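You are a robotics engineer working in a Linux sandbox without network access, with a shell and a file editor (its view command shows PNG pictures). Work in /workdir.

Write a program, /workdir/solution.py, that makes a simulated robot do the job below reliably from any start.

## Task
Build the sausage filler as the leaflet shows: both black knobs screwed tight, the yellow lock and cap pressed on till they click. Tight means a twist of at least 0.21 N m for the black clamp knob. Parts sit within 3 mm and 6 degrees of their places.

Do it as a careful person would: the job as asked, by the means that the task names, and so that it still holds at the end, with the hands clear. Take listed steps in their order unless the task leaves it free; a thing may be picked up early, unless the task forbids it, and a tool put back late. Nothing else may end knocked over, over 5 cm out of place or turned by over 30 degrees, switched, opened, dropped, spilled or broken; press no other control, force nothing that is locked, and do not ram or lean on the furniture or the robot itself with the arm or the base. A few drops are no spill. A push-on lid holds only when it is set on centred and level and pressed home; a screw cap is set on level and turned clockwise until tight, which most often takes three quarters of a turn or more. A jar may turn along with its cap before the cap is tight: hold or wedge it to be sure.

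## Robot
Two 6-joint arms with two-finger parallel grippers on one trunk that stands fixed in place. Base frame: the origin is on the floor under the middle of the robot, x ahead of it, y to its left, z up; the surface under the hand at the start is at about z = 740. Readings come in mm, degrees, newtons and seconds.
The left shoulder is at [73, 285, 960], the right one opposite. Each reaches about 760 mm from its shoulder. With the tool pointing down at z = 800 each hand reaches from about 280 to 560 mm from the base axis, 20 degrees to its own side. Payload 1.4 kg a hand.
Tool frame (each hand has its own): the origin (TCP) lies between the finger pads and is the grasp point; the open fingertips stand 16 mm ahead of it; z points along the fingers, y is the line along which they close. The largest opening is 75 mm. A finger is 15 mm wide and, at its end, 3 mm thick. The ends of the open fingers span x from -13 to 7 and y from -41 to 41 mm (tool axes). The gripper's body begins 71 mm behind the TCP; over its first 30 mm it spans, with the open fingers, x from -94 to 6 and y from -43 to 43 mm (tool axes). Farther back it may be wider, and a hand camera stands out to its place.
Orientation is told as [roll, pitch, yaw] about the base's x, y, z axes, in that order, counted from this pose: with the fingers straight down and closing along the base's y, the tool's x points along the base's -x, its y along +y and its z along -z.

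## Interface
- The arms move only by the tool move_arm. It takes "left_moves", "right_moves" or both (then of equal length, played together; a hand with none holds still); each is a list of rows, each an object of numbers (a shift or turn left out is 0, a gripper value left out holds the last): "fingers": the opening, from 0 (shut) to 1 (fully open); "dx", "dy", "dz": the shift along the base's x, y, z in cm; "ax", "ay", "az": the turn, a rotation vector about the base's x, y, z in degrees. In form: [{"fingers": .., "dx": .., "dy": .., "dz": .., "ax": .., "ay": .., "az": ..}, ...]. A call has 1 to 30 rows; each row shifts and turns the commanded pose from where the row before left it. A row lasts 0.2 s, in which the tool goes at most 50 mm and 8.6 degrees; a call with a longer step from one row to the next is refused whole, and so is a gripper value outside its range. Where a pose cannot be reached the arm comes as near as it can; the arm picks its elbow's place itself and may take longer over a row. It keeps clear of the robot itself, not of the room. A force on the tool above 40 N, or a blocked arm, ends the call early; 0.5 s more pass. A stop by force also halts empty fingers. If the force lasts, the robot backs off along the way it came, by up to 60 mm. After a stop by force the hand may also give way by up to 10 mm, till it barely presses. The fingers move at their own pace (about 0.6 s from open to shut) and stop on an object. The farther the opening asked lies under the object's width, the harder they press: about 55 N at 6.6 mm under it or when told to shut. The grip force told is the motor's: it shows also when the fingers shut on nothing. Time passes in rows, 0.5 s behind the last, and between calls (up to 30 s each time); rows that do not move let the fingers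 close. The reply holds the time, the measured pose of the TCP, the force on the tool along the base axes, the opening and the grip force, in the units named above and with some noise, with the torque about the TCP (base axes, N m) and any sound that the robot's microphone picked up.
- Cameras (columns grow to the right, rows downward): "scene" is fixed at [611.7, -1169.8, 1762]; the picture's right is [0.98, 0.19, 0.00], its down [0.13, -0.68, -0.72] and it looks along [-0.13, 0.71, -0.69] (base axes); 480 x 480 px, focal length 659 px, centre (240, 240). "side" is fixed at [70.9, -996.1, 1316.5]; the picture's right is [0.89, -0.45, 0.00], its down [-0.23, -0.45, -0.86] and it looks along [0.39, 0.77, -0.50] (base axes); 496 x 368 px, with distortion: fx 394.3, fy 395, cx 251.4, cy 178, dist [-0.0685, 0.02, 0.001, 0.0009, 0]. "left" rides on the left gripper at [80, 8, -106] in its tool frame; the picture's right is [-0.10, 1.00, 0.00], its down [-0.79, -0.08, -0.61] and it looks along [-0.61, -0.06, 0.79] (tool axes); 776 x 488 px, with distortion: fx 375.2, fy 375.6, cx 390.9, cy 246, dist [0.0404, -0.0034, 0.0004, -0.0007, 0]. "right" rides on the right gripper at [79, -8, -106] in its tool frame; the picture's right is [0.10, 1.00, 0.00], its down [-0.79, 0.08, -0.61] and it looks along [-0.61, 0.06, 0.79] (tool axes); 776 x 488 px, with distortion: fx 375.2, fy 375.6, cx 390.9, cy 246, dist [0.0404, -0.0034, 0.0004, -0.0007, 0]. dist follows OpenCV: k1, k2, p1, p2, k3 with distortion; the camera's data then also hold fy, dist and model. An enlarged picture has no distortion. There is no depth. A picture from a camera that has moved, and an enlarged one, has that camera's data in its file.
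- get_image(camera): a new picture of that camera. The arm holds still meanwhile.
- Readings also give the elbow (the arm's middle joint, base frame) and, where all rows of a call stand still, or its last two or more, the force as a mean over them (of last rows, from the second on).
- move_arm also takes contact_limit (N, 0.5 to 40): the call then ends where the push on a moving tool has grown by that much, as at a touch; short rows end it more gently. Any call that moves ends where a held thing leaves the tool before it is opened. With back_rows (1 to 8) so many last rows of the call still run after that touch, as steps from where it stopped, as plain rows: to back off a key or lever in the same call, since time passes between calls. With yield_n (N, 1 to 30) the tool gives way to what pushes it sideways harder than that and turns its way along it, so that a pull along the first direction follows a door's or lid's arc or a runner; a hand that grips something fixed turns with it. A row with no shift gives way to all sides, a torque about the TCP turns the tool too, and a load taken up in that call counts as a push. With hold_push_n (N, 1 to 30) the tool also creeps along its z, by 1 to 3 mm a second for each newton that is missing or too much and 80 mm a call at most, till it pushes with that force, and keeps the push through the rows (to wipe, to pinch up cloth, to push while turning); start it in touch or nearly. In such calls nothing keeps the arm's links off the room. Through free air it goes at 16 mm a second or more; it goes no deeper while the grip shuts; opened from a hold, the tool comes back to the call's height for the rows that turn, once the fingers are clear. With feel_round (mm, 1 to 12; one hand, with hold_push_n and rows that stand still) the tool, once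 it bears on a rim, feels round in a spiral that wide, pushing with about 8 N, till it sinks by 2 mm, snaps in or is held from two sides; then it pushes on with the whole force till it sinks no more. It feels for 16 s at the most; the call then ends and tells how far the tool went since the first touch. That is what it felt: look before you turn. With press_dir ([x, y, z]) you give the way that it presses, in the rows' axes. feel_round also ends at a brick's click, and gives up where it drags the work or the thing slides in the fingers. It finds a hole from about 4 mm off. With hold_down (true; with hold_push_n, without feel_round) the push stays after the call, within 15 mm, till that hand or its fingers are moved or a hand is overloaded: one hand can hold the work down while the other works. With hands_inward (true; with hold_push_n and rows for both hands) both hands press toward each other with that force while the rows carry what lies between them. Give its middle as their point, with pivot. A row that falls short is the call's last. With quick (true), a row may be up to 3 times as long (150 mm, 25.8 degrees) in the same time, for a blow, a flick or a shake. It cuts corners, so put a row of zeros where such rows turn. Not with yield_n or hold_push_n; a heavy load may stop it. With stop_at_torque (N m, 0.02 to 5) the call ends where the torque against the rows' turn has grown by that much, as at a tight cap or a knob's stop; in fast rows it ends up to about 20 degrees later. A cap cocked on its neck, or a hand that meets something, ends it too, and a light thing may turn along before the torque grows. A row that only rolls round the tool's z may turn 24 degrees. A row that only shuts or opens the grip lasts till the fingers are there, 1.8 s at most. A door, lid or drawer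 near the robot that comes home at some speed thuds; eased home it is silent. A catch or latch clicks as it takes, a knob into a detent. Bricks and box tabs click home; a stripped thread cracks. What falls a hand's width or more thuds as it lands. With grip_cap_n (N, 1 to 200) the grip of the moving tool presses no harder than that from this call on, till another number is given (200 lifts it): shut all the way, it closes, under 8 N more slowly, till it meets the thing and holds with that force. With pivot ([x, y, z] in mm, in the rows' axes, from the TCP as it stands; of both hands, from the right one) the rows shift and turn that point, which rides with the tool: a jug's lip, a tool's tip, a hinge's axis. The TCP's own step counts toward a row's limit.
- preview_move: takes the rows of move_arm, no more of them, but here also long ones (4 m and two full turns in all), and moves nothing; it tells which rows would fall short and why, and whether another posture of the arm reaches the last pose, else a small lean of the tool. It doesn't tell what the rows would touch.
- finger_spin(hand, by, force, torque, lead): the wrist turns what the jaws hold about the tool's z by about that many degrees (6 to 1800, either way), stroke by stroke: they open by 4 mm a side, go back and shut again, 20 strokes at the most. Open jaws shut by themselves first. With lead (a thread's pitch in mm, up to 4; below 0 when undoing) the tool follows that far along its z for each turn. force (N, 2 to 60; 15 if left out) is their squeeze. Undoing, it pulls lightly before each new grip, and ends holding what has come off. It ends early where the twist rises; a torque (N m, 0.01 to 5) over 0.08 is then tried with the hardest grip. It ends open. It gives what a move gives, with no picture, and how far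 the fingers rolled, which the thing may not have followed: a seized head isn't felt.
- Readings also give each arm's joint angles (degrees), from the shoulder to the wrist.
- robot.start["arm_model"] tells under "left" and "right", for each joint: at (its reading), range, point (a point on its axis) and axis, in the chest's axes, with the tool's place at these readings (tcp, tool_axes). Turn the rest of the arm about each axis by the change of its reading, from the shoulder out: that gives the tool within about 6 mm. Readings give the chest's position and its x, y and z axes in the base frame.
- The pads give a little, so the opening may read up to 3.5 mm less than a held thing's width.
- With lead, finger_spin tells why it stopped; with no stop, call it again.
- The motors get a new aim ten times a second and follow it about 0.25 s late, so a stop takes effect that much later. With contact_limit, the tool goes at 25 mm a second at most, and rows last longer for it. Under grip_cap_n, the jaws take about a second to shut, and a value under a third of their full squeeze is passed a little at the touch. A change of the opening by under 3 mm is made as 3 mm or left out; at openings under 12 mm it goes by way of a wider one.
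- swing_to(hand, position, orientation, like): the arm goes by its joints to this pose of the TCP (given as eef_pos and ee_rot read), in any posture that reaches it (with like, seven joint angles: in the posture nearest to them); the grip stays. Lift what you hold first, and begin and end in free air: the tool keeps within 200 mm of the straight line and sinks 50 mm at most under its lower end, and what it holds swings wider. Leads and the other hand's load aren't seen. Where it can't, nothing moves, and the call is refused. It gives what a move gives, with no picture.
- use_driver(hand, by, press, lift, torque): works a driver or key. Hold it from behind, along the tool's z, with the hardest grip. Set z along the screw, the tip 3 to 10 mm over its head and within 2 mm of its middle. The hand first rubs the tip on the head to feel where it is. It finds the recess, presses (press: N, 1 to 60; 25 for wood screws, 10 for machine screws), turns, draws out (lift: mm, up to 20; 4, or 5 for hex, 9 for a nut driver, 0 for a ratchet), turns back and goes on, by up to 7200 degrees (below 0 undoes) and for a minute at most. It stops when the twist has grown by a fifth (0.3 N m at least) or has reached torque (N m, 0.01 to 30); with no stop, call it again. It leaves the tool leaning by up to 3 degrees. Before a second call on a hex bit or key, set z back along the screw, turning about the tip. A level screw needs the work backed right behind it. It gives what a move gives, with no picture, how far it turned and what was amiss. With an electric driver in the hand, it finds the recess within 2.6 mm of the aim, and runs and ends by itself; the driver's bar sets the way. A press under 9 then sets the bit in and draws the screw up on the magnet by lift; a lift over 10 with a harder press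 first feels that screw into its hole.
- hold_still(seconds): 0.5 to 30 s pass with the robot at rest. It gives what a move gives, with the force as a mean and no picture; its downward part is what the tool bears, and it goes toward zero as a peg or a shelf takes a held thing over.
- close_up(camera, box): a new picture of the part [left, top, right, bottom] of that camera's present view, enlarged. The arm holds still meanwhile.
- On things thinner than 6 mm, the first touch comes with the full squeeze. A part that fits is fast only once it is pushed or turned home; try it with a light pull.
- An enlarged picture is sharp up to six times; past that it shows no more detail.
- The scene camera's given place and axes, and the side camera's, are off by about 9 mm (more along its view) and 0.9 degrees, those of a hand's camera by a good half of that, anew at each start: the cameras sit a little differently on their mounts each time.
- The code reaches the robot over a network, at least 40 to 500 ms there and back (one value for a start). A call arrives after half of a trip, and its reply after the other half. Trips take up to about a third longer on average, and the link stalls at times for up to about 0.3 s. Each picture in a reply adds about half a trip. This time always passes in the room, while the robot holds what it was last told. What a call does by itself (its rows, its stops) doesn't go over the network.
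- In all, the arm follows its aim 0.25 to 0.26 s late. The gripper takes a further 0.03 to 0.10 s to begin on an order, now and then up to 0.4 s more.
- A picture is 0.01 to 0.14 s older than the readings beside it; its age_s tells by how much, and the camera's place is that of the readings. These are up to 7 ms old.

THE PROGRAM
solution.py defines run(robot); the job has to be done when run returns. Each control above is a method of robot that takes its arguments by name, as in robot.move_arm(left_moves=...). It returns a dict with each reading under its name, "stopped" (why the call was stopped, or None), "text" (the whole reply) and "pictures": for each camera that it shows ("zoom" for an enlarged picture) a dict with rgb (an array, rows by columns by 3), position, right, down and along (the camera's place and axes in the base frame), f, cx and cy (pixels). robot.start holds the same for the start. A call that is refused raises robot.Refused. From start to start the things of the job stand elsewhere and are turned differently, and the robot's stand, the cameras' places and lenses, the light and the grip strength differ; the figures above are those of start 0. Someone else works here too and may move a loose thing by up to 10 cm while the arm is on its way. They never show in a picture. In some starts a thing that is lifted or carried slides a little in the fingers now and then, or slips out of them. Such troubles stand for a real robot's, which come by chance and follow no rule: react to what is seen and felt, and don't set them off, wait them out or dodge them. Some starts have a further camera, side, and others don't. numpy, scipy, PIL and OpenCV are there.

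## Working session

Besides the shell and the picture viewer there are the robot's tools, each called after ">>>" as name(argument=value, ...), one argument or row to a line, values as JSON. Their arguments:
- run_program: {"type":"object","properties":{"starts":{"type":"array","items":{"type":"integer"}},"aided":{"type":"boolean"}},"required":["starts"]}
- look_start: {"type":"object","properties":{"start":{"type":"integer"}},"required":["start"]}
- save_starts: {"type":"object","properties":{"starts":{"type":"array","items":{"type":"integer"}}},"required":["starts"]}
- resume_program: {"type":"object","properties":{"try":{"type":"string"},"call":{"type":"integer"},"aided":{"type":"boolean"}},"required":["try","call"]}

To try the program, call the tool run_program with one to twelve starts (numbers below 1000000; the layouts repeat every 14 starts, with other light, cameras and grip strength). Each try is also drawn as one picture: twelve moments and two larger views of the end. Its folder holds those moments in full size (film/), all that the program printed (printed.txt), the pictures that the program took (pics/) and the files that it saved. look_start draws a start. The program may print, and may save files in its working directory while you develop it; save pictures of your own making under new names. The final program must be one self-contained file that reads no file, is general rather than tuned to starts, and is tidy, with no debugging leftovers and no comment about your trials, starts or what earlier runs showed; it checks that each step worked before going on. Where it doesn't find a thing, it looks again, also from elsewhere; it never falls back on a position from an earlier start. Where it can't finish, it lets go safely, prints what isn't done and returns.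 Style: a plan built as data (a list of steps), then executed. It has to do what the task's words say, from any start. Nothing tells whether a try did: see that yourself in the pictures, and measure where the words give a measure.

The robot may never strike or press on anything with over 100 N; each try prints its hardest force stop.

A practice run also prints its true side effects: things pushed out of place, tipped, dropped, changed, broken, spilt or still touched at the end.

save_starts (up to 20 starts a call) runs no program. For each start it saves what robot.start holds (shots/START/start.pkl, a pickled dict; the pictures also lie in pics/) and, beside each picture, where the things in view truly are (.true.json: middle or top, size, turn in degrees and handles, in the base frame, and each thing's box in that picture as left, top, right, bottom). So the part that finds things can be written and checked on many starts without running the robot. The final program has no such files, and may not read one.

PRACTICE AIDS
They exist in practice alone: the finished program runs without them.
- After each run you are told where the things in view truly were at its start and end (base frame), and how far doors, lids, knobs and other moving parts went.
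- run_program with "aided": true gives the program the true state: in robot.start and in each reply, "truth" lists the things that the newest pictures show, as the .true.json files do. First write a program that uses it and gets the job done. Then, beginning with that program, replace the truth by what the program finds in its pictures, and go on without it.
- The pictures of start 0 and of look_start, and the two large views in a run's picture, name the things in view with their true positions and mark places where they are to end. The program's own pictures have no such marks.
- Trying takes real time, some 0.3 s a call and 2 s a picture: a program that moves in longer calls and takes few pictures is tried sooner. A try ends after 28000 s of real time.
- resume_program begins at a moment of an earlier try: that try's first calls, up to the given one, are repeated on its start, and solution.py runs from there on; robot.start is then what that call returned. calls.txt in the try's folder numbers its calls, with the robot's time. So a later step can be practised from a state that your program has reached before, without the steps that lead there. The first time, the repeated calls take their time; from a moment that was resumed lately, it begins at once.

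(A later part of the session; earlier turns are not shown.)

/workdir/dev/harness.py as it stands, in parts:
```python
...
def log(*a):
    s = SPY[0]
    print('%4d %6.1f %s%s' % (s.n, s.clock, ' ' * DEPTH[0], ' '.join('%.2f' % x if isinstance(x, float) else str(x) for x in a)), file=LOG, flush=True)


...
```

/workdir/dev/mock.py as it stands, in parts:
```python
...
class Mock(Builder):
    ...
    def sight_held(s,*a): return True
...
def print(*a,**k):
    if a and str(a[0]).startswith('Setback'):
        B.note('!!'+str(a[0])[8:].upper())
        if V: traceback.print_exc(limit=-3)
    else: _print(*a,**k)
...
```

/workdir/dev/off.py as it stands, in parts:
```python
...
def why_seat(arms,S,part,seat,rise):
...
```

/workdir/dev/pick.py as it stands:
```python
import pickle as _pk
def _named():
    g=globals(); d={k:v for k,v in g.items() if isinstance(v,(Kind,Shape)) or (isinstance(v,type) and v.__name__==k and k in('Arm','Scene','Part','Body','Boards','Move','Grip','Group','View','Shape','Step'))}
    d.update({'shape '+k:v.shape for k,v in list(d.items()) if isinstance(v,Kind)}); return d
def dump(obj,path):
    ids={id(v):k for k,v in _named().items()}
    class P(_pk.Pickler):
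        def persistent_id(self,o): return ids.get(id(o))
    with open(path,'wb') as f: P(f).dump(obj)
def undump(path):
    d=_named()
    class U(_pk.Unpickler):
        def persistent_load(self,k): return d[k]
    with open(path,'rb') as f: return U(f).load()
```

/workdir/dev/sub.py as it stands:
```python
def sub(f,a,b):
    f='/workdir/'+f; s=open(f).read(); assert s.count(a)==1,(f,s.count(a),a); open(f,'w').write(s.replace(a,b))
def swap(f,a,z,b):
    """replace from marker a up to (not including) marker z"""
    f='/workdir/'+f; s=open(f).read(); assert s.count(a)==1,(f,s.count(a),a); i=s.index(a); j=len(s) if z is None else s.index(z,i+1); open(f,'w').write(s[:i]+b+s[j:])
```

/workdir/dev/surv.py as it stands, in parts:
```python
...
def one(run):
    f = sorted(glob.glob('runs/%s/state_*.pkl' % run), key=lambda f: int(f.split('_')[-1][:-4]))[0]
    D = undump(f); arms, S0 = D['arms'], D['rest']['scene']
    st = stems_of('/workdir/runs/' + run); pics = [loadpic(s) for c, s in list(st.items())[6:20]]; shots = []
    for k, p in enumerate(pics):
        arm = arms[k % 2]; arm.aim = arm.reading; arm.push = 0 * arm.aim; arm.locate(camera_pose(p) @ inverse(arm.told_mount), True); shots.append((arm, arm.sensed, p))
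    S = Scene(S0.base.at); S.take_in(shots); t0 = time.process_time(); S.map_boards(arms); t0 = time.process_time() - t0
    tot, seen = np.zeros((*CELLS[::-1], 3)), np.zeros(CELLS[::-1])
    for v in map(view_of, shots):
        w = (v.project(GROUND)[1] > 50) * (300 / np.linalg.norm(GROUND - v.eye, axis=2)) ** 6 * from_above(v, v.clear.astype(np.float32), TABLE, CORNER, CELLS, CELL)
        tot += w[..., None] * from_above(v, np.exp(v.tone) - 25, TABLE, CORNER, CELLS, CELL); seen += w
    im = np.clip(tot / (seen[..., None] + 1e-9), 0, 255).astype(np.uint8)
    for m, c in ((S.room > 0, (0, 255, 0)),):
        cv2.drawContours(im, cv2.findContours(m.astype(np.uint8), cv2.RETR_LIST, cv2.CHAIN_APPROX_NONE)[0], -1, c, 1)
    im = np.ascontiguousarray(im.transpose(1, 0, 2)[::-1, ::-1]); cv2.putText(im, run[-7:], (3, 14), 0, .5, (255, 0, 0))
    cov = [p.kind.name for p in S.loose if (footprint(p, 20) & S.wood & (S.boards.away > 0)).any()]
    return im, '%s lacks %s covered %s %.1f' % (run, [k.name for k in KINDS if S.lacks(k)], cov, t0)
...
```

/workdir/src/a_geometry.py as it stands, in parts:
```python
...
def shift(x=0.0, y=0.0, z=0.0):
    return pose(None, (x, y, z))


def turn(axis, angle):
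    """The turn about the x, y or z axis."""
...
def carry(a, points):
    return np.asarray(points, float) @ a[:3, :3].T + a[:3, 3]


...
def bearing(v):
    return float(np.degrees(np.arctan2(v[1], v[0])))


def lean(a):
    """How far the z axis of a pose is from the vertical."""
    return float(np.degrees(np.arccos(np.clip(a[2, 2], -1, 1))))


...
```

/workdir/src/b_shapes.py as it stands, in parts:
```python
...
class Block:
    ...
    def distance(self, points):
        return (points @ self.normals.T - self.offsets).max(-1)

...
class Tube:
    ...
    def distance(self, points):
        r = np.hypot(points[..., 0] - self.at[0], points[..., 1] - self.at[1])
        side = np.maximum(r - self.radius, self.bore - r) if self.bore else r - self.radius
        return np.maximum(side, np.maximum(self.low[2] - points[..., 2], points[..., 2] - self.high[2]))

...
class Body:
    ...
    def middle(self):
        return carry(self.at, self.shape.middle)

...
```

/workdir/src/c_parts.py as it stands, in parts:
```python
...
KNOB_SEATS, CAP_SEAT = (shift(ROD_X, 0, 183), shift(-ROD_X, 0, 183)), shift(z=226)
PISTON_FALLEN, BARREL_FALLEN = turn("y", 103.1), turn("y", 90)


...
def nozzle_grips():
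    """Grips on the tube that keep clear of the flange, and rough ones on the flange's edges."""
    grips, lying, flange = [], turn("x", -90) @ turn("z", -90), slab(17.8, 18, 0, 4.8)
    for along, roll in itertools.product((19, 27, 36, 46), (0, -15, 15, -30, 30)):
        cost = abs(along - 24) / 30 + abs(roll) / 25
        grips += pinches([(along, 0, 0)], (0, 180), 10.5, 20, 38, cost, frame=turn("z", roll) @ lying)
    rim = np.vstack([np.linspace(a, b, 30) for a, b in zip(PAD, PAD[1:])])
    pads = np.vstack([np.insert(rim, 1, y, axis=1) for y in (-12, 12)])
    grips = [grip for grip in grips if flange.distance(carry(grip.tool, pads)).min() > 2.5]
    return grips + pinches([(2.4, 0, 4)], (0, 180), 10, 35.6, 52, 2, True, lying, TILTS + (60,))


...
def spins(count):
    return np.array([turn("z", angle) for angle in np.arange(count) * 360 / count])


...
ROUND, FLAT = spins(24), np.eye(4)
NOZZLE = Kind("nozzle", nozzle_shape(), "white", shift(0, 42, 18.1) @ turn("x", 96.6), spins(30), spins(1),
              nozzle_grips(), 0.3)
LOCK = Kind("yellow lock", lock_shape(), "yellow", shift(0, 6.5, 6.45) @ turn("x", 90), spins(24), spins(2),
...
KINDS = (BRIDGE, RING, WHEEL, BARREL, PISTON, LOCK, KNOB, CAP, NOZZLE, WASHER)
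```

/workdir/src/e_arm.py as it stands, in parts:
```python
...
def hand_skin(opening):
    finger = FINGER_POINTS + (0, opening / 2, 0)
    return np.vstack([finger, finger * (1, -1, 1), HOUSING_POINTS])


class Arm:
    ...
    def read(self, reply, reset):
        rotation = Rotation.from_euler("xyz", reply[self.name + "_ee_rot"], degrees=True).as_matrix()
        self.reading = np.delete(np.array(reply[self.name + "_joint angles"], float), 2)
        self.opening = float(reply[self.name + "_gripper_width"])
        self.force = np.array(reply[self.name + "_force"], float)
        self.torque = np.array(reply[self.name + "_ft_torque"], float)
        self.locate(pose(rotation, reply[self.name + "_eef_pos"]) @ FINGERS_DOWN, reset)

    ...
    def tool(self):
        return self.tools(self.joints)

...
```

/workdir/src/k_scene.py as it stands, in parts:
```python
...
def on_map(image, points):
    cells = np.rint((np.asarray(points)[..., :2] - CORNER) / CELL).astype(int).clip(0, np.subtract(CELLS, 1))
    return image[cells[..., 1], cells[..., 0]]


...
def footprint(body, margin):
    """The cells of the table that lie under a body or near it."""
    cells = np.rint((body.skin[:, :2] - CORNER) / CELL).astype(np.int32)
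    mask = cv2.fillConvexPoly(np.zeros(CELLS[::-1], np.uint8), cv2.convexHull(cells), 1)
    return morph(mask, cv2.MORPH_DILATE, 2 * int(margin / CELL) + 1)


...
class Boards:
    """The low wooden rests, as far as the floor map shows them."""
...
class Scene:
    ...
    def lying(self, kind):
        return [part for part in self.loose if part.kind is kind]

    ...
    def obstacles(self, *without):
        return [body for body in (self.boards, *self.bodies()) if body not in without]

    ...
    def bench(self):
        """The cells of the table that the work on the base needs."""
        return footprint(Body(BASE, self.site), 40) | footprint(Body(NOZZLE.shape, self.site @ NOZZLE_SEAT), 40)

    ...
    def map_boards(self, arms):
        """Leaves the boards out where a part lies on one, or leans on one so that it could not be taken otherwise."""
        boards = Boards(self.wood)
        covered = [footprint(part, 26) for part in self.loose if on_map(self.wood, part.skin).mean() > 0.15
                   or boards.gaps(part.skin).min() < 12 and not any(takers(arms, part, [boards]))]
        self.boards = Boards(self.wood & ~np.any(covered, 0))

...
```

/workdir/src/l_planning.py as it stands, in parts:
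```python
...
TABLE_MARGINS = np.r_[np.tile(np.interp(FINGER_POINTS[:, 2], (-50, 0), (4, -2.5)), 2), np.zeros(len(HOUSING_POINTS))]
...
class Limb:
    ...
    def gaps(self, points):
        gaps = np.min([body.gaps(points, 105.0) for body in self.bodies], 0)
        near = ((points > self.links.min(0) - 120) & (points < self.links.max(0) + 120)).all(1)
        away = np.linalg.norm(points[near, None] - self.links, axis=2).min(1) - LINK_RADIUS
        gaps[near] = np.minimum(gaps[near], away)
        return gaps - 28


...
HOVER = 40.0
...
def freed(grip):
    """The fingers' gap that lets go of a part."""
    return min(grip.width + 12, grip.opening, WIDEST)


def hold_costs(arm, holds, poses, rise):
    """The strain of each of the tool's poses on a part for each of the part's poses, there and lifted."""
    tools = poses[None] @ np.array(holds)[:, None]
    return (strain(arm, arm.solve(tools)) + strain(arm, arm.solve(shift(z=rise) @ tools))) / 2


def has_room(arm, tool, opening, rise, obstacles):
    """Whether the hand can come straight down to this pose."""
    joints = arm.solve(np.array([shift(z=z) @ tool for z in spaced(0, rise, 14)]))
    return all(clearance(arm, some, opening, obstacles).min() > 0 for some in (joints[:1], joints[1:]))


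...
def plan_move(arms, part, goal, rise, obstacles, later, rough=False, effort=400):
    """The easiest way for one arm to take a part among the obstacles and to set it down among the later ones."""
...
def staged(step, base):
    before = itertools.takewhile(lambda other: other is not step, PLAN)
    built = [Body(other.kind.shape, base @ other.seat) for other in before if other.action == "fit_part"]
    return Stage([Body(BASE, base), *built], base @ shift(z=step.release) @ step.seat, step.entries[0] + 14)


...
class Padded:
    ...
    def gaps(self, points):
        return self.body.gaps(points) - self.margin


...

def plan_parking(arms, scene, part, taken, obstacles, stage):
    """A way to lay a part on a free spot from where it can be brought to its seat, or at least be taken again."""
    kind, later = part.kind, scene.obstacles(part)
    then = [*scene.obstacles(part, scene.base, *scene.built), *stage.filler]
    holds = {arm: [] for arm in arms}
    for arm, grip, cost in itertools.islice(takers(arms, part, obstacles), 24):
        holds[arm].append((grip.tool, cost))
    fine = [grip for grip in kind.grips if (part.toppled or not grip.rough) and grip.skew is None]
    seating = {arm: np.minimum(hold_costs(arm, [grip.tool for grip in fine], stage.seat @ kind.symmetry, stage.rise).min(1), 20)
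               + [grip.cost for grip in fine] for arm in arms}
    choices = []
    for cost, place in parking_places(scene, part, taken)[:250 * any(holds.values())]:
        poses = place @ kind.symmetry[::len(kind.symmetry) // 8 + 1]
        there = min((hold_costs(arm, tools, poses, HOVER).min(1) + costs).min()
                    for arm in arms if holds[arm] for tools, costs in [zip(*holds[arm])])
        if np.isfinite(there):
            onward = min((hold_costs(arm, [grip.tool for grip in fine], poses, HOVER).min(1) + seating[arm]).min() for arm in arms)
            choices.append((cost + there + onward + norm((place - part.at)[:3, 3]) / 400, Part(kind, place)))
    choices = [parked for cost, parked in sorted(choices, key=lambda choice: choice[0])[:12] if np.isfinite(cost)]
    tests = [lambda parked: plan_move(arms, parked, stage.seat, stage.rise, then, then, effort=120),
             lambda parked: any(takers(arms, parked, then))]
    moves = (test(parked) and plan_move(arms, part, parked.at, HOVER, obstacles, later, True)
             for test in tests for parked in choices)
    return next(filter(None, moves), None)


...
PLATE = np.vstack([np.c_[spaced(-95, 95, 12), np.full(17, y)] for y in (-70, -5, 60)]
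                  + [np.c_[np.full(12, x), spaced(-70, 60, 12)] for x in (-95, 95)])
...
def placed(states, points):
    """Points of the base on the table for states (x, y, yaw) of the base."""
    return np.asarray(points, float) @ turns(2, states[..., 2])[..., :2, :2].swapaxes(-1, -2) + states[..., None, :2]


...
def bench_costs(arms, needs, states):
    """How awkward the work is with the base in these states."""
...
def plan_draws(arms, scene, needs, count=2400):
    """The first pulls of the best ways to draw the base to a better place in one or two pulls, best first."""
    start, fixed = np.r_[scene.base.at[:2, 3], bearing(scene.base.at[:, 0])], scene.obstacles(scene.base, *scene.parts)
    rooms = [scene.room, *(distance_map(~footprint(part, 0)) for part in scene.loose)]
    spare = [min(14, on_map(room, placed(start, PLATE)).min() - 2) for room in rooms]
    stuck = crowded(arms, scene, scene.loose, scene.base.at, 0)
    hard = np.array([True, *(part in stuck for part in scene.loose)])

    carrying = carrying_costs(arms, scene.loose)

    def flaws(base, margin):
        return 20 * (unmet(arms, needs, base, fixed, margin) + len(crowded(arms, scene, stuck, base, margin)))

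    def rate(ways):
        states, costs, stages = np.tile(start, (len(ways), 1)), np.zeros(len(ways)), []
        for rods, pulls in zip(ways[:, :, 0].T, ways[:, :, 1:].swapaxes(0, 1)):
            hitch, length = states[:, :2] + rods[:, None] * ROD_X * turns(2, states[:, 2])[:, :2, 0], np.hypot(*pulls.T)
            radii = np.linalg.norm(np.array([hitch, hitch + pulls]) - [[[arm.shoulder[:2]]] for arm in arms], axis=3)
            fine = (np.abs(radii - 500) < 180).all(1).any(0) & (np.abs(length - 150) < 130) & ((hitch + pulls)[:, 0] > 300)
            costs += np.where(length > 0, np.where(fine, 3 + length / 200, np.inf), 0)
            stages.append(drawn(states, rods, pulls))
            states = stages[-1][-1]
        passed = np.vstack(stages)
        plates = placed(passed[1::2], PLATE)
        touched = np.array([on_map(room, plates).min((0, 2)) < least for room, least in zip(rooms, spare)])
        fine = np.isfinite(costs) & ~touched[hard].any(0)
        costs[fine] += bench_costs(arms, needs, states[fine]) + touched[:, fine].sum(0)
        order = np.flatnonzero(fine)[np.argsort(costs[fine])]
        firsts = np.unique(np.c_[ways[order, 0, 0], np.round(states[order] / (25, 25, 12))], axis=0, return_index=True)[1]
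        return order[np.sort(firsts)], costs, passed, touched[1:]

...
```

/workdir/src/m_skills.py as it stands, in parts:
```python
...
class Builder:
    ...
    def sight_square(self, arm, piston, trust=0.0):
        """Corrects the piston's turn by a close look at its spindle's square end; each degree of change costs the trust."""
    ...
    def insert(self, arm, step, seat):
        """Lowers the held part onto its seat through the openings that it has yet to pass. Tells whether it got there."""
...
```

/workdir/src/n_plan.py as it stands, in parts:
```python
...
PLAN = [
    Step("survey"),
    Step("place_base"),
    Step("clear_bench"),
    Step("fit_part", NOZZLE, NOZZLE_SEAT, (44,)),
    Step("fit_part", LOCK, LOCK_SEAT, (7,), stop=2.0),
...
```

View /workdir/runs/048_start69/film.png

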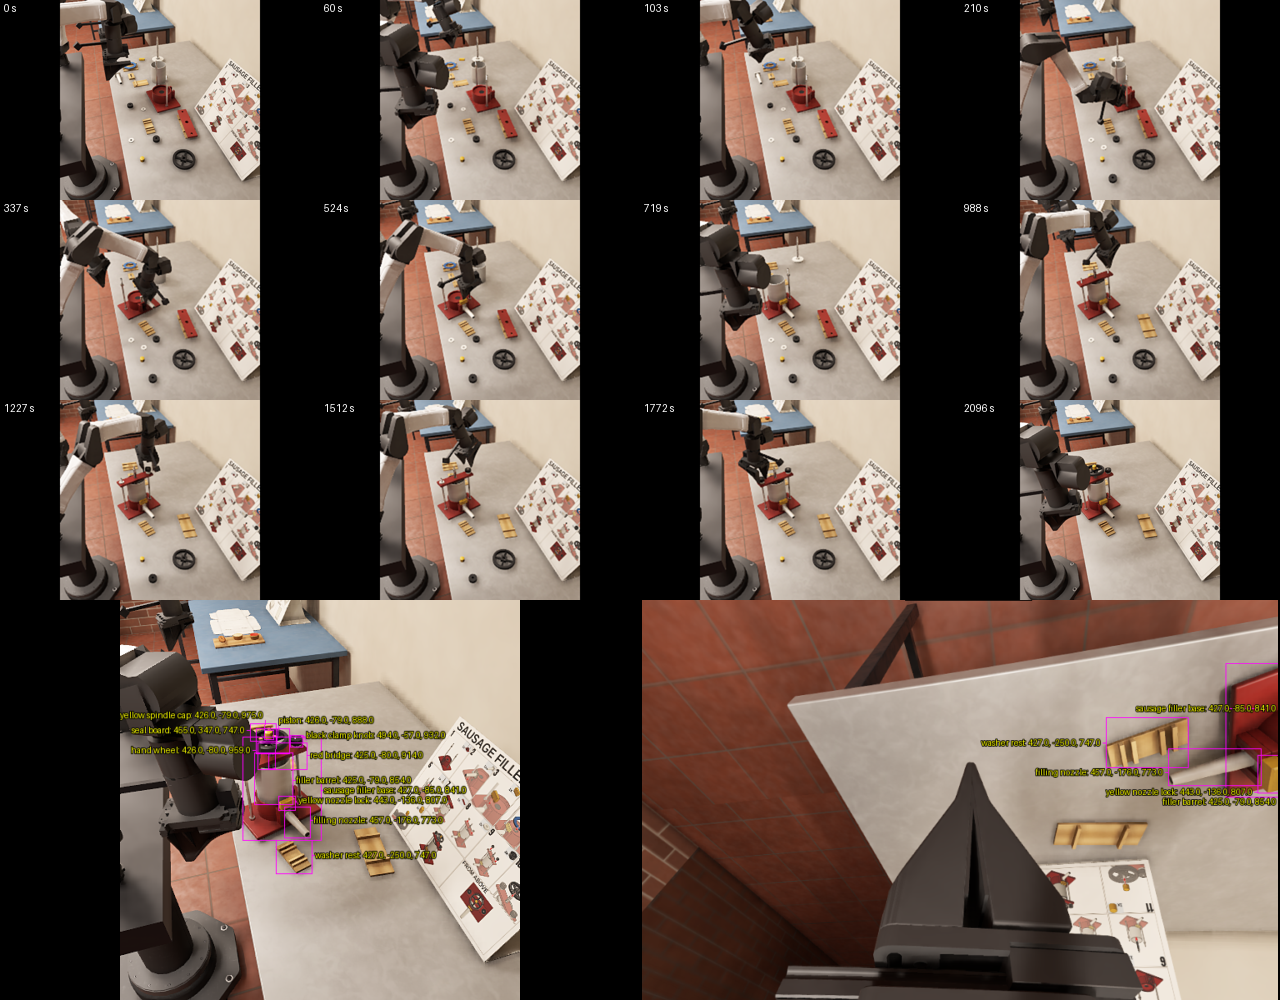

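```bash
cd /workdir; export OMP_NUM_THREADS=1 OPENBLAS_NUM_THREADS=1; sed -n 44,77p runs/048_start69/log.txt | grep -v "! swing_to" | cut -c1-200 | head -20; cat > /tmp/p1.py <<'EOF'
exec(open('/workdir/dev/cases.py').read())
for run in sorted(glob.glob('runs/04[68]_start*')):
    fs = sorted(glob.glob(run + '/state_*.pkl'), key=lambda f: int(f.split('_')[-1][:-4]))
    if len(fs) < 3: continue
    A, B = (undump(f)['rest']['scene'] for f in fs[:2])
    g = [on_map(A.room, placed(np.r_[S.base.at[:2, 3], bearing(S.base.at[:, 0])], PLATE)).min() for S in (A, B)]
    print(run[5:], A.base.at[:2, 3].round(), round(bearing(A.base.at[:, 0])), '->', B.base.at[:2, 3].round(), round(bearing(B.base.at[:, 0])), 'gaps %.0f %.0f' % tuple(g), open(run + '/log.txt').read().count('=pull'))
EOF
python3 /tmp/p1.py
```

```text
  91  204.7   pull right . Draw(rod=np.float64(-1.0), poses=array([[[ -0.1,  -1. ,   0.
  93  210.7    drive right [ 10.3  29.6 133.7 -45.6  70.5 -10.4] -> True q [ 10.  30. 134. -47.  71. -10.] F [-1. -1.  5.]
  94  214.1    glide right [ 570.2 -139.4  822.4] 8 -> True miss [-0.7  0.8 -1.8 -0.   0.2  0.2] F [-7. -3.  3.]
  96  218.7     MOVED sausage filler base [562.0, -69.0, 841.0] [538.0, -78.0, 841.0]
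  96  218.7    glide right [ 521.5 -130.6  822.4] 7 free=False force=[-7.9  1.4  0. ] -> True miss [-2.6  9.2  0.7  0.4  0.6  3. ] F [10. -7. -0.]
  97  221.9     MOVED sausage filler base [538.0, -78.0, 841.0] [510.0, -85.0, 841.0]
  97  221.9    glide right [ 472.9 -121.8  822.4] 7 free=False force=[-8.9  1.6  0. ] -> True miss [-1.8 16.1  2.   0.7  0.2  5. ] F [  9. -10.   1.]
  98  225.3     MOVED sausage filler base [510.0, -85.0, 841.0] [478.0, -88.0, 841.0]
  98  225.3    glide right [ 424.5 -113.1  822.4] 7 free=False force=[-10.1   1.8   0. ] -> True miss [ 0.8 12.   2.8  0.9 -0.3  4.3] F [ 10. -10.   1.]
  99  228.7     MOVED sausage filler base [478.0, -88.0, 841.0] [440.0, -89.0, 841.0]
  99  228.7    glide right [ 376.  -104.6  822.4] 7 free=False force=[-10.4   1.9   0. ] -> True miss [ 6.4  0.1  4.7  0.5 -0.6  1.2] F [14. -2. -1.]
 100  230.5    glide right [ 369.6 -104.7  817.6] free=False -> True miss [-5.9  4.4 -2.7  0.6  0.7  0.7] F [-0. -0. -1.]
 102  234.7    glide right [ 336.6 -148.3  820.9] 8 -> True miss [ 0.4  0.   0.7 -0.  -0.2 -0. ] F [ 2.  4. -2.]
 105  243.7     drive right [ 28.9  -6.7 104.7  62.4  86.1  -9.5] -> True q [ 29.  -6. 104.  63.  86.  -9.] F [-4. -3. -4.]
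 106  243.7    overlook right -> None base err [ 3.7  0.1  0.   0.   0.  -0. ]
 106  243.7   =pull -> None base err [ 3.7  0.1  0.   0.   0.  -0. ]
 106  243.7   pull left . Draw(rod=np.float64(-1.0), poses=array([[[  0.9,  -0.4,   0.
 109  255.0    drive right [-40.   -5.1  97.4  81.7  90.5 -25. ] -> True q [-40.  -5.  97.  82.  91. -25.] F [-3.  3. -4.]
 111  262.6    drive left [ 53.2  30.4 135.6 -49.8  90.2   0.6] -> True q [ 53.  30. 136. -50.  91.   0.] F [1. 1. 3.]
 112  266.1    glide left [ 378.1 -117.9  822.4] 8 -> True miss [-0.3  1.2 -3.6  0.4  0.1 -0.1] F [-2.  5.  3.]
046_start42 [ 529. -124.] -24 -> [390. -68.] -38 gaps 71 22 1
046_start43 [627.  19.] 117 -> [392.  73.] 95 gaps 50 22 3
046_start44 [ 400. -196.] 5 -> [ 401. -197.] 7 gaps 67 68 0
046_start45 [ 391. -170.] -104 -> [ 427. -182.] -90 gaps 32 18 2
046_start46 [641.  46.] -81 -> [350.  32.] -25 gaps 42 -2 2
046_start48 [575. -38.] 105 -> [417. -95.] 16 gaps 22 4 1
046_start50 [529. -54.] 114 -> [393. -70.] 39 gaps 58 9 1
046_start51 [643.   9.] -83 -> [ 399. -105.] 28 gaps 42 -2 3
046_start52 [511. -10.] 89 -> [392. -31.] 24 gaps 50 24 1
046_start53 [ 421. -233.] -88 -> [ 442. -237.] -101 gaps 39 33 1
046_start54 [ 522. -152.] -90 -> [ 427. -171.] -34 gaps 42 47 1
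046_start55 [560. -70.] 94 -> [429. -96.] 19 gaps 50 22 2
048_start57 [625.  18.] 117 -> [398.  71.] 61 gaps 49 -2 5
048_start58 [ 397. -196.] 5 -> [ 398. -197.] 5 gaps 65 66 0
048_start59 [ 392. -171.] -104 -> [ 406. -194.] -48 gaps 32 32 2
048_start60 [641.  47.] -81 -> [407.  78.] -1 gaps 42 10 2
048_start61 [543. 208.] -136 -> [432. 261.] -40 gaps 56 20 2
048_start62 [576. -39.] 105 -> [ 431. -107.] 20 gaps 22 2 1
048_start63 [ 477. -156.] -168 -> [416. -99.] 156 gaps 57 2 1
048_start65 [643.   8.] -83 -> [419. -64.] 21 gaps 40 6 2
048_start66 [511. -10.] 89 -> [384. -39.] 28 gaps 57 19 2
048_start67 [ 421. -235.] -88 -> [ 440. -234.] -100 gaps 35 37 1
048_start68 [ 521. -153.] -90 -> [ 423. -177.] -33 gaps 42 37 1
048_start69 [560. -70.] 94 -> [428. -82.] 18 gaps 50 22 2
```

```bash
cd /workdir; export OMP_NUM_THREADS=1 OPENBLAS_NUM_THREADS=1; cat dev/mk.sh; grep -n 'boards\|Boards\|room' dev/mock*.py | head; python3 - <<'EOF'
exec(open('/workdir/dev/sub.py').read())
sub('src/l_planning.py', '''        touched = np.array([on_map(room, plates).min((0, 2)) < least for room, least in zip(rooms, spare)])
        fine = np.isfinite(costs) & ~touched[hard].any(0)
        costs[fine] += bench_costs(arms, needs, states[fine]) + touched[:, fine].sum(0)
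''', '''        gaps = np.array([on_map(room, plates).min((0, 2)) for room in rooms])
        touched = gaps < spare[:, None]
        fine = np.isfinite(costs) & ~touched[hard].any(0)
        costs += touched.sum(0) + (np.maximum(2 * spare[0] + 4 - gaps[0], 0) / 12) ** 2
        costs[fine] += bench_costs(arms, needs, states[fine])
''')
sub('src/l_planning.py', '''    spare = [min(14, on_map(room, placed(start, PLATE)).min() - 2) for room in rooms]
''', '''    spare = np.array([min(14, on_map(room, placed(start, PLATE)).min() - 2) for room in rooms])
''')
EOF
time dev/mk.sh -q 0 1 2 3 4 5 6 7 8 9 10 11 12 13 2>&1 | cut -c1-260 | tail -40
```

```text
#!/bin/bash
# mk.sh [-q] args...: mock on two cores
cd /workdir; export OMP_NUM_THREADS=1 OPENBLAS_NUM_THREADS=1; F=""; if [ "$1" = -q ]; then F=-q; shift; fi
printf '%s\n' "$@" | xargs -P 2 -I{} python3 dev/mock.py $F {} 2>&1 | sort -n -s
75:    # a new layout in the same room: the base and the loose parts anywhere on the table within reach
78:        return r<lim and b.middle[0]>200 and on_map(S.room,b.skin).min()>12 and all(not (footprint(b,14)&footprint(o,0)).any() for o in others)
92:    S.wood=S.boards.away<0; S.boards=Boards(S.wood&~np.any([footprint(p,26) for p in S.loose if on_map(S.wood,p.skin).mean()>.15],0))
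                     ~~~~~^^^^^^^^^^^^^^^^^^^^^^^^^^^^
  File "/workdir/src/m_skills.py", line 13, in refit
    ray = unit(start.middle - view.eye)
                              ^^^^^^^^
AttributeError: 'NoneType' object has no attribute 'eye'
Traceback (most recent call last):
  File "/workdir/dev/mock.py", line 99, in <module>
    if not B.do(step): ok=False; break
           ~~~~^^^^^^
  File "/workdir/src/m_skills.py", line 122, in do
    getattr(self, step.action)(step)
    ~~~~~~~~~~~~~~~~~~~~~~~~~~^^^^^^
  File "/workdir/src/m_skills.py", line 695, in fit_part
    self.sight_square(arm, part, 0.003)
    ~~~~~~~~~~~~~~~~~^^^^^^^^^^^^^^^^^^
  File "/workdir/src/m_skills.py", line 294, in sight_square
    support, count = refit([view], end, arm.hand(), 5)
                     ~~~~~^^^^^^^^^^^^^^^^^^^^^^^^^^^^
  File "/workdir/src/m_skills.py", line 13, in refit
    ray = unit(start.middle - view.eye)
                              ^^^^^^^^
AttributeError: 'NoneType' object has no attribute 'eye'
Traceback (most recent call last):
  File "/workdir/dev/mock.py", line 99, in <module>
    if not B.do(step): ok=False; break
           ~~~~^^^^^^
  File "/workdir/src/m_skills.py", line 122, in do
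    getattr(self, step.action)(step)
    ~~~~~~~~~~~~~~~~~~~~~~~~~~^^^^^^
  File "/workdir/src/m_skills.py", line 695, in fit_part
    self.sight_square(arm, part, 0.003)
    ~~~~~~~~~~~~~~~~~^^^^^^^^^^^^^^^^^^
  File "/workdir/src/m_skills.py", line 294, in sight_square
    support, count = refit([view], end, arm.hand(), 5)
                     ~~~~~^^^^^^^^^^^^^^^^^^^^^^^^^^^^
  File "/workdir/src/m_skills.py", line 13, in refit
    ray = unit(start.middle - view.eye)
                              ^^^^^^^^
AttributeError: 'NoneType' object has no attribute 'eye'
7 FAIL fit part (nozzle) cpu 34 sim 389: @(480,-118|175), @(436,-179|147), @(437,-161|139), !! THE NOZZLE CANNOT BE TAKEN., !! THE NOZZLE CANNOT BE TAKEN., 11 parks
real	3m44.922s
user	7m0.775s
sys	0m10.084s
```

```bash
cd /workdir; cat dev/mock.py
```

```text
# kinematic mock: python3 dev/mock.py [-v] layout[:seed] ...   (seed>0 scatters some parts)
exec(open('dev/off.py').read()); exec(open('dev/pick.py').read()); exec(open('dev/top.py').read())
import traceback
ATTEMPTS=2; V='-v' in sys.argv
class R: 
    class Refused(Exception): pass
class MockRig(Rig):
    def __init__(s,arms): s.arms,s.robot,s.clicked,s.rows,s.width=arms,R,False,0,0
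    def put(s,arm,q):
        arm.sensed=arm.reading=q-arm.offsets; arm.aim=arm.sensed.copy(); arm.force=np.zeros(3); arm.torque=np.array([0,0,.5])
        if arm.held: arm.held.at=arm.tool@arm.grip
    def follow(s,paths,pace=35.,rest=3,free=True,force=(0,0,0),**o):
        for arm,p in paths.items():
            assert np.isfinite(p).all(),'nan path'
            s.rows+=len(paced([arm.side],[p],pace)[0])+rest+3; s.put(arm,p[-1])
        if norm(force)>14: s.clicked=True
        if 'stop_at_torque' in o: s.strokes=getattr(s,'strokes',0)+1; return s.strokes%3>0
        return True
    def regain(s,arm): arm.astray=False
    def send(s,aims,rest=0,**o): return True
    def fingers(s,arm,gap,**o):
        s.rows+=6; arm.opening=gap if s.width is None else s.width; s.width=None; return True
    def look(s,*a): return None
class Mock(Builder):
    def __init__(s,arms,scene): s.rig=MockRig(arms); s.arms,s.scene,s.watcher,s.move,s.out=arms,scene,None,None,[]; s.rig.width=None; s.troubles=(Setback,)
    def survey(s,step): pass
    def look_round(s): pass
    def sight(s,*a): return True
    def sight_held(s,*a): return True
    def sight_work(s,*a): return True
    def compare(s,*a,**k): return True
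    def left_at_work(s,*a): return None
    def inspect(s,arm,part,guesses): part.at=guesses[-1]; return True
    def overlook(s,arm):
        s.scene.move_base(s.scene.base.at@nudged(np.eye(4),NOISE.normal(0,(5,5,0,0,0,4)))); s.note('@(%.0f,%.0f|%.0f)'%(*s.scene.base.at[:2,3],bearing(s.scene.base.at[:,0])))
        s.rig.put(arm,rest_posture(arm))
    def note(s,t):
        s.out.append(t)
        if V: print('   ',t,'cpu %.1f'%time.process_time(),flush=True)
    def take(s,part,move):
        f=s.rig.fingers; g=move.grip
        def fingers(arm,gap,**o):
            if gap==0 or (g.opening<g.width and gap==g.width+12): s.rig.width=g.width-1.5
            return f(arm,gap,**o)
        s.spread(move.arm,g.opening); s.rig.fingers=fingers
        try: return Builder.take(s,part,move)
        finally: del s.rig.fingers
    def lay_down(s,move,hold): s.note('park %s(%s %.1f)'%(move.arm.held.kind.name.split()[-1],move.arm.name[0],move.cost)); Builder.lay_down(s,move,hold)
    def insert(s,arm,step,seat):
        m=s.move; s.note('%s %s%.0f>%.0f c%.1f'%(step.kind.name.split()[-1],arm.name[0],180-lean(m.source@m.grip.tool),180-lean(m.goal@m.grip.tool),m.cost)); r=Builder.insert(s,arm,step,seat)
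        if not s.watcher: s.note('NOWATCH')
        return r
    def pull(s,arm,tools,draw):
        s.note('pull %s %.0f'%(arm.name[0],norm((tools[-2]-tools[1])[:3,3]))); s.spread(arm,34); s.rig.width=7; Builder.pull(s,arm,tools,draw)
    def come_over(s,arm,*a):
        r=Builder.come_over(s,arm,*a); return r
    def tighten(s,step):
        f=s.rig.fingers; knob=s.scene.part_on(step.seat)
        arm,tools=plan_strokes(s.arms,s.scene.base.at@knob.place,s.scene.obstacles(knob)); s.note('turn %s%d'%(arm.name[0],5*len(tools))); s.spread(arm,46)
        for a in s.arms:
            if a is not arm: s.spread(a,0)
        def fingers(arm,gap,**o):
            if gap==0: s.rig.width=28.5
            return f(arm,gap,**o)
        s.rig.fingers=fingers
        try: Builder.tighten(s,step)
        finally: del s.rig.fingers
_print=print
def print(*a,**k):
    if a and str(a[0]).startswith('Setback'):
        B.note('!!'+str(a[0])[8:].upper())
        if V: traceback.print_exc(limit=-3)
    else: _print(*a,**k)
def scatter_parts(S,rng):
    # a new layout in the same room: the base and the loose parts anywhere on the table within reach
    def fits(b,others,lim):
        r=min(norm(b.middle[:2]-(60,300*s)) for s in (1,-1))
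        return r<lim and b.middle[0]>200 and on_map(S.room,b.skin).min()>12 and all(not (footprint(b,14)&footprint(o,0)).any() for o in others)
    done=[p for p in S.parts if p.kind.perch]
    for b in [S.base]+[p for p in S.parts if not p.kind.perch]:
        at=b.at.copy()
        for k in range(3000):
            d=shift(*(at[:2,3]+rng.normal(0,60+k/10,2)))@turn('z',rng.uniform(0,360)); b.at=d@shift(*-at[:2,3])@at
            if fits(b,done,640 if b is S.base else 690) and (b is not S.base or b.middle[0]>370): break
        done.append(b)
for arg in [a for a in sys.argv[1:] if a[0]!='-']:
    st,seed=map(int,(arg+':0').split(':')[:2]); CHANCE=np.random.default_rng(seed); NOISE=np.random.default_rng(seed+1)
    arms,S=undump(f'dev/scene{st}.pkl'); t0=time.process_time(); costs=[(g,g.cost) for k in KINDS for g in k.grips]
    for p in S.parts:
        p.place=p.seat=None; p.stance=on_rest(p.kind)[0]; p.shape=p.kind.shape; p.lay(p.at)
    if st==5: S.lying(WASHER)[1].at[:2,3]=(640,-335)
    S.wood=S.boards.away<0; S.boards=Boards(S.wood&~np.any([footprint(p,26) for p in S.loose if on_map(S.wood,p.skin).mean()>.15],0))
    if seed: scatter_parts(S,NOISE)
    S.planned=None
    B=Mock(arms,S); ims=[topview(S,scale=.5,title=arg)]
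    for a in arms: a.held=None; a.astray=False; a.opening=0; a.lag=USUAL_LAG.copy(); B.rig.put(a,rest_posture(a))
    ok=True
    for k,step in enumerate(PLAN):
        if not B.do(step): ok=False; break
        if step.action=='place_base': ims.append(topview(S,scale=.5))
    if not ok: dump((arms,S,k),f'/tmp/fail_{st}_{seed}.pkl')
    ims.append(topview(S,scale=.5)); sheet(ims,1,f'/tmp/mock_{st}_{seed}.png')
    out=[t for i,t in enumerate(B.out) if i==0 or t!=B.out[i-1]]
    if '-q' in sys.argv: out=[t for t in out if t.startswith(('!!','NOW','@'))]+['%d parks'%sum(t.startswith('park') for t in out)]
    print(arg,'OK' if ok else 'FAIL %s'%step,'cpu %.0f sim %.0f:'%(time.process_time()-t0,B.rig.rows*.2),', '.join(out),flush=True)
    for g,c in costs: g.cost=c
```

```bash
cd /workdir; export OMP_NUM_THREADS=1 OPENBLAS_NUM_THREADS=1; python3 - <<'EOF'
exec(open('/workdir/dev/sub.py').read())
sub('dev/mock.py', "    def sight_held(s,*a): return True\n", "    def sight_held(s,*a): return True\n    def sight_square(s,*a): pass\n")
sub('dev/mock.py', "S.boards=Boards(S.wood&~np.any([footprint(p,26) for p in S.loose if on_map(S.wood,p.skin).mean()>.15],0))", "S.map_boards(arms)")
EOF
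python3 dev/mock.py -v 7 2>&1 | grep -v '^  File\|^    [a-z^~]' | cut -c1-200 | head -70
```

```text
    @(480,-118|175) cpu 5.8
    @(436,-179|147) cpu 10.0
    @(437,-161|139) cpu 13.6
    !! THE NOZZLE CANNOT BE TAKEN. cpu 25.4
Traceback (most recent call last):
Setback: the nozzle cannot be taken
    !! THE NOZZLE CANNOT BE TAKEN. cpu 33.8
Traceback (most recent call last):
Setback: the nozzle cannot be taken
7 FAIL fit part (nozzle) cpu 33 sim 389: park knob(r 7.5), pull r 65, @(480,-118|175), pull r 110, @(436,-179|147), pull l 27, @(437,-161|139), park nozzle(l 3.9), park nozzle(l 1.6), park nozzle(l 2.
```

View /tmp/mock_7_0.png

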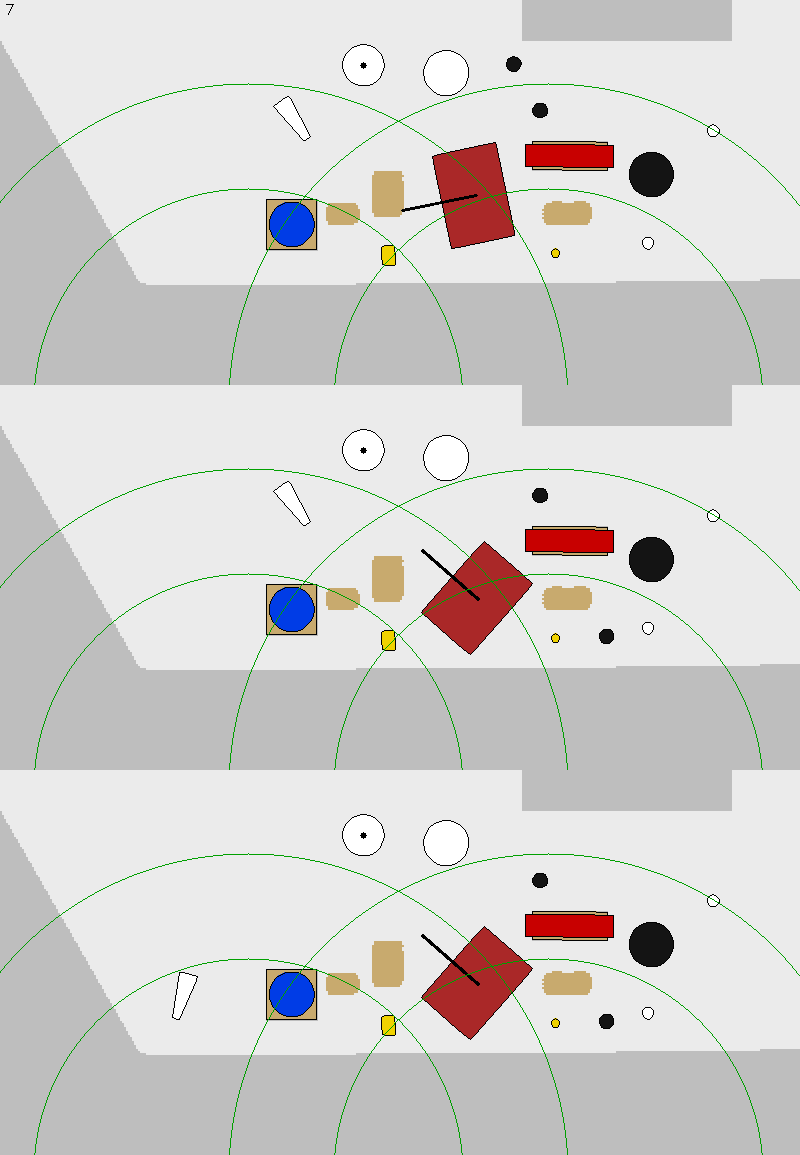

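```bash
cd /workdir; export OMP_NUM_THREADS=1 OPENBLAS_NUM_THREADS=1; cat > /tmp/h1.py <<'EOF'
exec(open('/workdir/dev/cases.py').read())
arms, S, k = undump('/tmp/fail_7_0.pkl')
for p in S.parts: p.shape = p.kind.shape
part = S.lying(NOZZLE)[0]; stage = staged(PLAN[3], S.base.at)
print(why_seat(arms, S, part, stage.seat, stage.rise))
src = open('/workdir/src/l_planning.py').read(); i = src.index('def plan_parking'); j = src.index('    tests = [lambda')
exec(src[i:j].replace('[:12]', '[:30]').replace('[parked for cost', '[(cost, parked) for cost') + '    return choices, then, later, seating\n')
choices, then, later, seating = plan_parking(arms, S, part, S.bench(), S.obstacles(), stage)
print({a.name: s.min() for a, s in seating.items()})
fixed = [t for t in then if t not in S.loose]
for c, p in choices:
    m = plan_move(arms, p, stage.seat, stage.rise, then, then, effort=120); m2 = plan_move(arms, p, stage.seat, stage.rise, fixed, fixed)
    m3 = plan_move(arms, part, p.at, HOVER, S.obstacles(), later, True)
    print('%.1f' % c, p.middle.round(), round(bearing(p.at[:, 2])), m and m.arm.name, m2 and m2.arm.name, m3 and m3.arm.name)
EOF
python3 /tmp/h1.py
```

```text
[(('right', 'BASE'), 57), (('left', 'BASE'), 31), (('right', 'ok', 18), 9), (('right', 'ok', 23), 4), (('left', 'ok', 39), 3), (('left', 'ok', 44), 3), (('left', 'ok', 49), 3), (('left', 'ok', 54), 3), (('right', 'ok', 0), 3), (('right', 'ok', 10), 3), (('right', 'ok', 15), 3), (('left', 'ok', 59), 2)]
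{'left': np.float64(3.886804320966569), 'right': np.float64(1.0049834086424454)}
7.0 [421. 416. 753.] -172 None None left
7.2 [429. 367. 753.] -162 None None left
7.2 [433. 359. 753.] -169 None None left
7.3 [398. 406. 753.] -137 None None left
7.4 [437. 340. 753.] 178 None None left
7.7 [489. 403. 753.] -169 None None left
7.7 [450. 430. 753.] 123 None None left
7.8 [458. 450. 753.] 132 None None left
7.8 [502. 417. 753.] 148 None None left
7.8 [509. 372. 753.] 174 None None left
7.9 [425. 515. 753.] -169 None None left
7.9 [470. 406. 753.] -141 None None left
8.0 [485. 313. 753.] 158 None None left
8.1 [355. 386. 753.] -122 None None left
8.2 [347. 405. 753.] -106 None None left
8.2 [493. 483. 753.] -156 None None left
8.2 [410. 346. 753.] -125 None None left
8.2 [402. 342. 753.] -127 None None left
8.3 [471. 451. 753.] 108 None None left
8.3 [472. 419. 753.] 95 None None left
8.3 [348. 421. 753.] -93 None None left
8.3 [459. 475. 753.] 116 None None left
8.3 [431. 441. 753.] -112 None None left
8.4 [494. 454. 753.] 125 None None left
8.5 [538. 342. 753.] 134 None None left
8.5 [517. 312. 753.] 179 None None left
8.7 [386. 502. 753.] -126 None None left
8.7 [518. 442. 753.] -148 None None left
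8.7 [500. 399. 753.] 88 None None left
8.8 [541. 476. 753.] 175 None None left
```

```bash
cd /workdir; export OMP_NUM_THREADS=1 OPENBLAS_NUM_THREADS=1; python3 - <<'EOF'
exec(open('/workdir/dev/sub.py').read())
sub('src/l_planning.py', '''    seating = {arm: np.minimum(hold_costs(arm, [grip.tool for grip in fine], stage.seat @ kind.symmetry, stage.rise).min(1), 20)
               + [grip.cost for grip in fine] for arm in arms}
''', '''    seating = {arm: seating_costs(arm, fine, stage.seat @ kind.symmetry, stage.rise, then) for arm in arms}
''')
sub('src/l_planning.py', '''def plan_parking(''', '''def seating_costs(arm, grips, seats, rise, obstacles, most=20):
    """How awkward it is with each grip to set a part on one of these seats."""
    rows = zip(grips, hold_costs(arm, [grip.tool for grip in grips], seats, rise))
    return [grip.cost + next((costs[k] for k in np.argsort(costs)[:4] if costs[k] < most
                              and has_room(arm, seats[k] @ grip.tool, freed(grip), rise, obstacles)), most) for grip, costs in rows]


def plan_parking(''')
EOF
sed -i 's/s.min() for a/min(s) for a/' /tmp/h1.py; time python3 /tmp/h1.py | head -24
```

```text
[(('right', 'BASE'), 57), (('left', 'BASE'), 31), (('right', 'ok', 18), 9), (('right', 'ok', 23), 4), (('left', 'ok', 39), 3), (('left', 'ok', 44), 3), (('left', 'ok', 49), 3), (('left', 'ok', 54), 3), (('right', 'ok', 0), 3), (('right', 'ok', 10), 3), (('right', 'ok', 15), 3), (('left', 'ok', 59), 2)]
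{'left': np.float64(4.525839715485798), 'right': np.float64(1.0049834086424454)}
7.3 [421. 416. 753.] -172 None None left
7.6 [433. 359. 753.] -169 None None left
7.6 [429. 367. 753.] -162 None None left
7.7 [437. 340. 753.] 178 None None left
7.8 [398. 406. 753.] -137 None None left
7.9 [489. 403. 753.] -169 None None left
8.1 [509. 372. 753.] 174 None None left
8.1 [502. 417. 753.] 148 None None left
8.2 [425. 515. 753.] -169 None None left
8.2 [470. 406. 753.] -141 None None left
8.2 [458. 450. 753.] 132 None None left
8.2 [450. 430. 753.] 123 None None left
8.3 [485. 313. 753.] 158 None None left
8.5 [493. 483. 753.] -156 None None left
8.6 [431. 441. 753.] -112 None None left
8.6 [410. 346. 753.] -125 None None left
8.6 [355. 386. 753.] -122 None None left
8.7 [402. 342. 753.] -127 None None left
8.7 [347. 405. 753.] -106 None None left
8.8 [538. 342. 753.] 134 None None left
8.8 [517. 312. 753.] 179 None None left
8.9 [348. 421. 753.] -93 None None left
real	0m6.567s
user	0m6.444s
sys	0m0.053s
```

```bash
cd /workdir; export OMP_NUM_THREADS=1 OPENBLAS_NUM_THREADS=1; cat >> /tmp/h1.py <<'EOF'
fine = [g for g in NOZZLE.grips if not g.rough]
for g, c, c2 in zip(fine, seating[arms[0]], seating[arms[1]]):
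    if c < 20: print('L %.1f' % c, 'tilt', round(180 - lean(NOZZLE.lying @ g.tool)), 'low %.1f' % (carry(NOZZLE.lying @ g.tool, hand_skin(g.opening))[:, 2] - TABLE_MARGINS).min(), g.tool[:3, 3].round())
for kind in KINDS:
    ok = [(carry(kind.lying @ g.tool, hand_skin(g.opening))[:, 2] + kind.perch * 0 - TABLE_MARGINS).min() > 0 for g in kind.grips if not g.rough and g.skew is None]
    print(kind.name, len(ok), sum(ok))
EOF
time python3 /tmp/h1.py | tail -n +33
```

```text
L 4.7 tilt 44 low -3.0 [ 3.  6. 32.]
L 5.4 tilt 50 low -2.8 [ 3.  5. 32.]
L 6.2 tilt 55 low -2.7 [ 3.  5. 32.]
L 7.2 tilt 60 low -6.7 [ 2.  4. 32.]
L 9.3 tilt 65 low -19.9 [ 2.  4. 32.]
L 5.6 tilt 42 low -8.8 [ 3.  5. 30.]
L 4.6 tilt 35 low -3.3 [ 3.  5. 32.]
L 4.5 tilt 38 low -4.3 [ 3.  6. 40.]
L 5.0 tilt 44 low -4.1 [ 3.  6. 41.]
L 5.7 tilt 50 low -3.9 [ 3.  5. 41.]
L 6.6 tilt 55 low -3.7 [ 3.  5. 41.]
L 7.7 tilt 60 low -7.7 [ 2.  4. 41.]
L 11.0 tilt 65 low -20.9 [ 2.  4. 41.]
L 6.0 tilt 42 low -10.0 [ 3.  5. 40.]
L 4.9 tilt 35 low -4.4 [ 3.  5. 42.]
L 4.6 tilt 34 low -5.6 [ 3.  5. 50.]
L 4.9 tilt 38 low -5.4 [ 3.  6. 50.]
L 5.4 tilt 44 low -5.2 [ 3.  6. 51.]
L 6.1 tilt 50 low -5.0 [ 3.  5. 51.]
L 7.1 tilt 55 low -4.9 [ 3.  5. 51.]
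L 8.3 tilt 60 low -8.9 [ 2.  4. 51.]
red bridge 30 30
blue ring 20 18
hand wheel 30 30
barrel 22 22
piston 60 60
yellow lock 14 14
black knob 10 10
yellow cap 10 10
nozzle 251 99
washer 10 10
real	0m6.579s
user	0m6.472s
sys	0m0.066s
```

```bash
cd /workdir; export OMP_NUM_THREADS=1 OPENBLAS_NUM_THREADS=1; python3 - <<'EOF'
exec(open('/workdir/dev/sub.py').read())
sub('src/c_parts.py', '''    """Grips on the tube that keep clear of the flange, and rough ones on the flange's edges."""''', '''    """Grips on the tube that keep clear of the flange and the table, and rough ones on the flange's edges."""''')
sub('src/c_parts.py', '''    pads = np.vstack([np.insert(rim, 1, y, axis=1) for y in (-12, 12)])
    grips = [grip for grip in grips if flange.distance(carry(grip.tool, pads)).min() > 2.5]
''', '''    shut, wide = (np.vstack([np.insert(rim, 1, y, axis=1) for y in (-half, half)]) for half in (12, 22))
    grips = [grip for grip in grips if flange.distance(carry(grip.tool, shut)).min() > 2.5
             and carry(NOZZLE_LYING @ grip.tool, wide)[:, 2].min() > -2.5]
''')
sub('src/c_parts.py', '''"white", shift(0, 42, 18.1) @ turn("x", 96.6), spins(30), spins(1),
              nozzle_grips(), 0.3)''', '''"white", NOZZLE_LYING, spins(30), spins(1), nozzle_grips(), 0.3)''')
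sub('src/c_parts.py', '''PISTON_FALLEN, BARREL_FALLEN = turn("y", 103.1), turn("y", 90)
''', '''NOZZLE_LYING, PISTON_FALLEN, BARREL_FALLEN = shift(0, 42, 18.1) @ turn("x", 96.6), turn("y", 103.1), turn("y", 90)
''')
EOF
time python3 /tmp/h1.py | sed -n '1,16p;33,60p'
```

```text
[(('right', 'BASE'), 16), (('right', 'ok', 18), 9), (('right', 'ok', 23), 4), (('right', 'ok', 0), 3), (('right', 'ok', 10), 3), (('right', 'ok', 15), 2), (('right', 'ok', 26), 2), (('right', 'ok', 34), 1)]
{'left': 20.10326530612245, 'right': np.float64(1.0049834086424454)}
22.6 [421. 416. 753.] -172 None None left
22.6 [429. 367. 753.] -162 None None left
22.7 [433. 359. 753.] -169 None None left
22.7 [398. 406. 753.] -137 None None left
22.9 [437. 340. 753.] 178 None None left
23.1 [470. 406. 753.] -141 None None left
23.1 [489. 403. 753.] -169 None None left
23.4 [431. 441. 753.] -112 None None left
23.5 [509. 372. 753.] 174 None None left
23.6 [425. 515. 753.] -169 None None left
23.6 [493. 483. 753.] -156 None None left
23.6 [410. 346. 753.] -125 None None left
23.7 [455. 405. 753.] -108 None None left
23.7 [355. 386. 753.] -122 None None left
red bridge 30 30
blue ring 20 18
hand wheel 30 30
barrel 22 22
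piston 60 60
yellow lock 14 14
black knob 10 10
yellow cap 10 10
nozzle 117 99
washer 10 10
real	0m2.676s
user	0m2.576s
sys	0m0.079s
```

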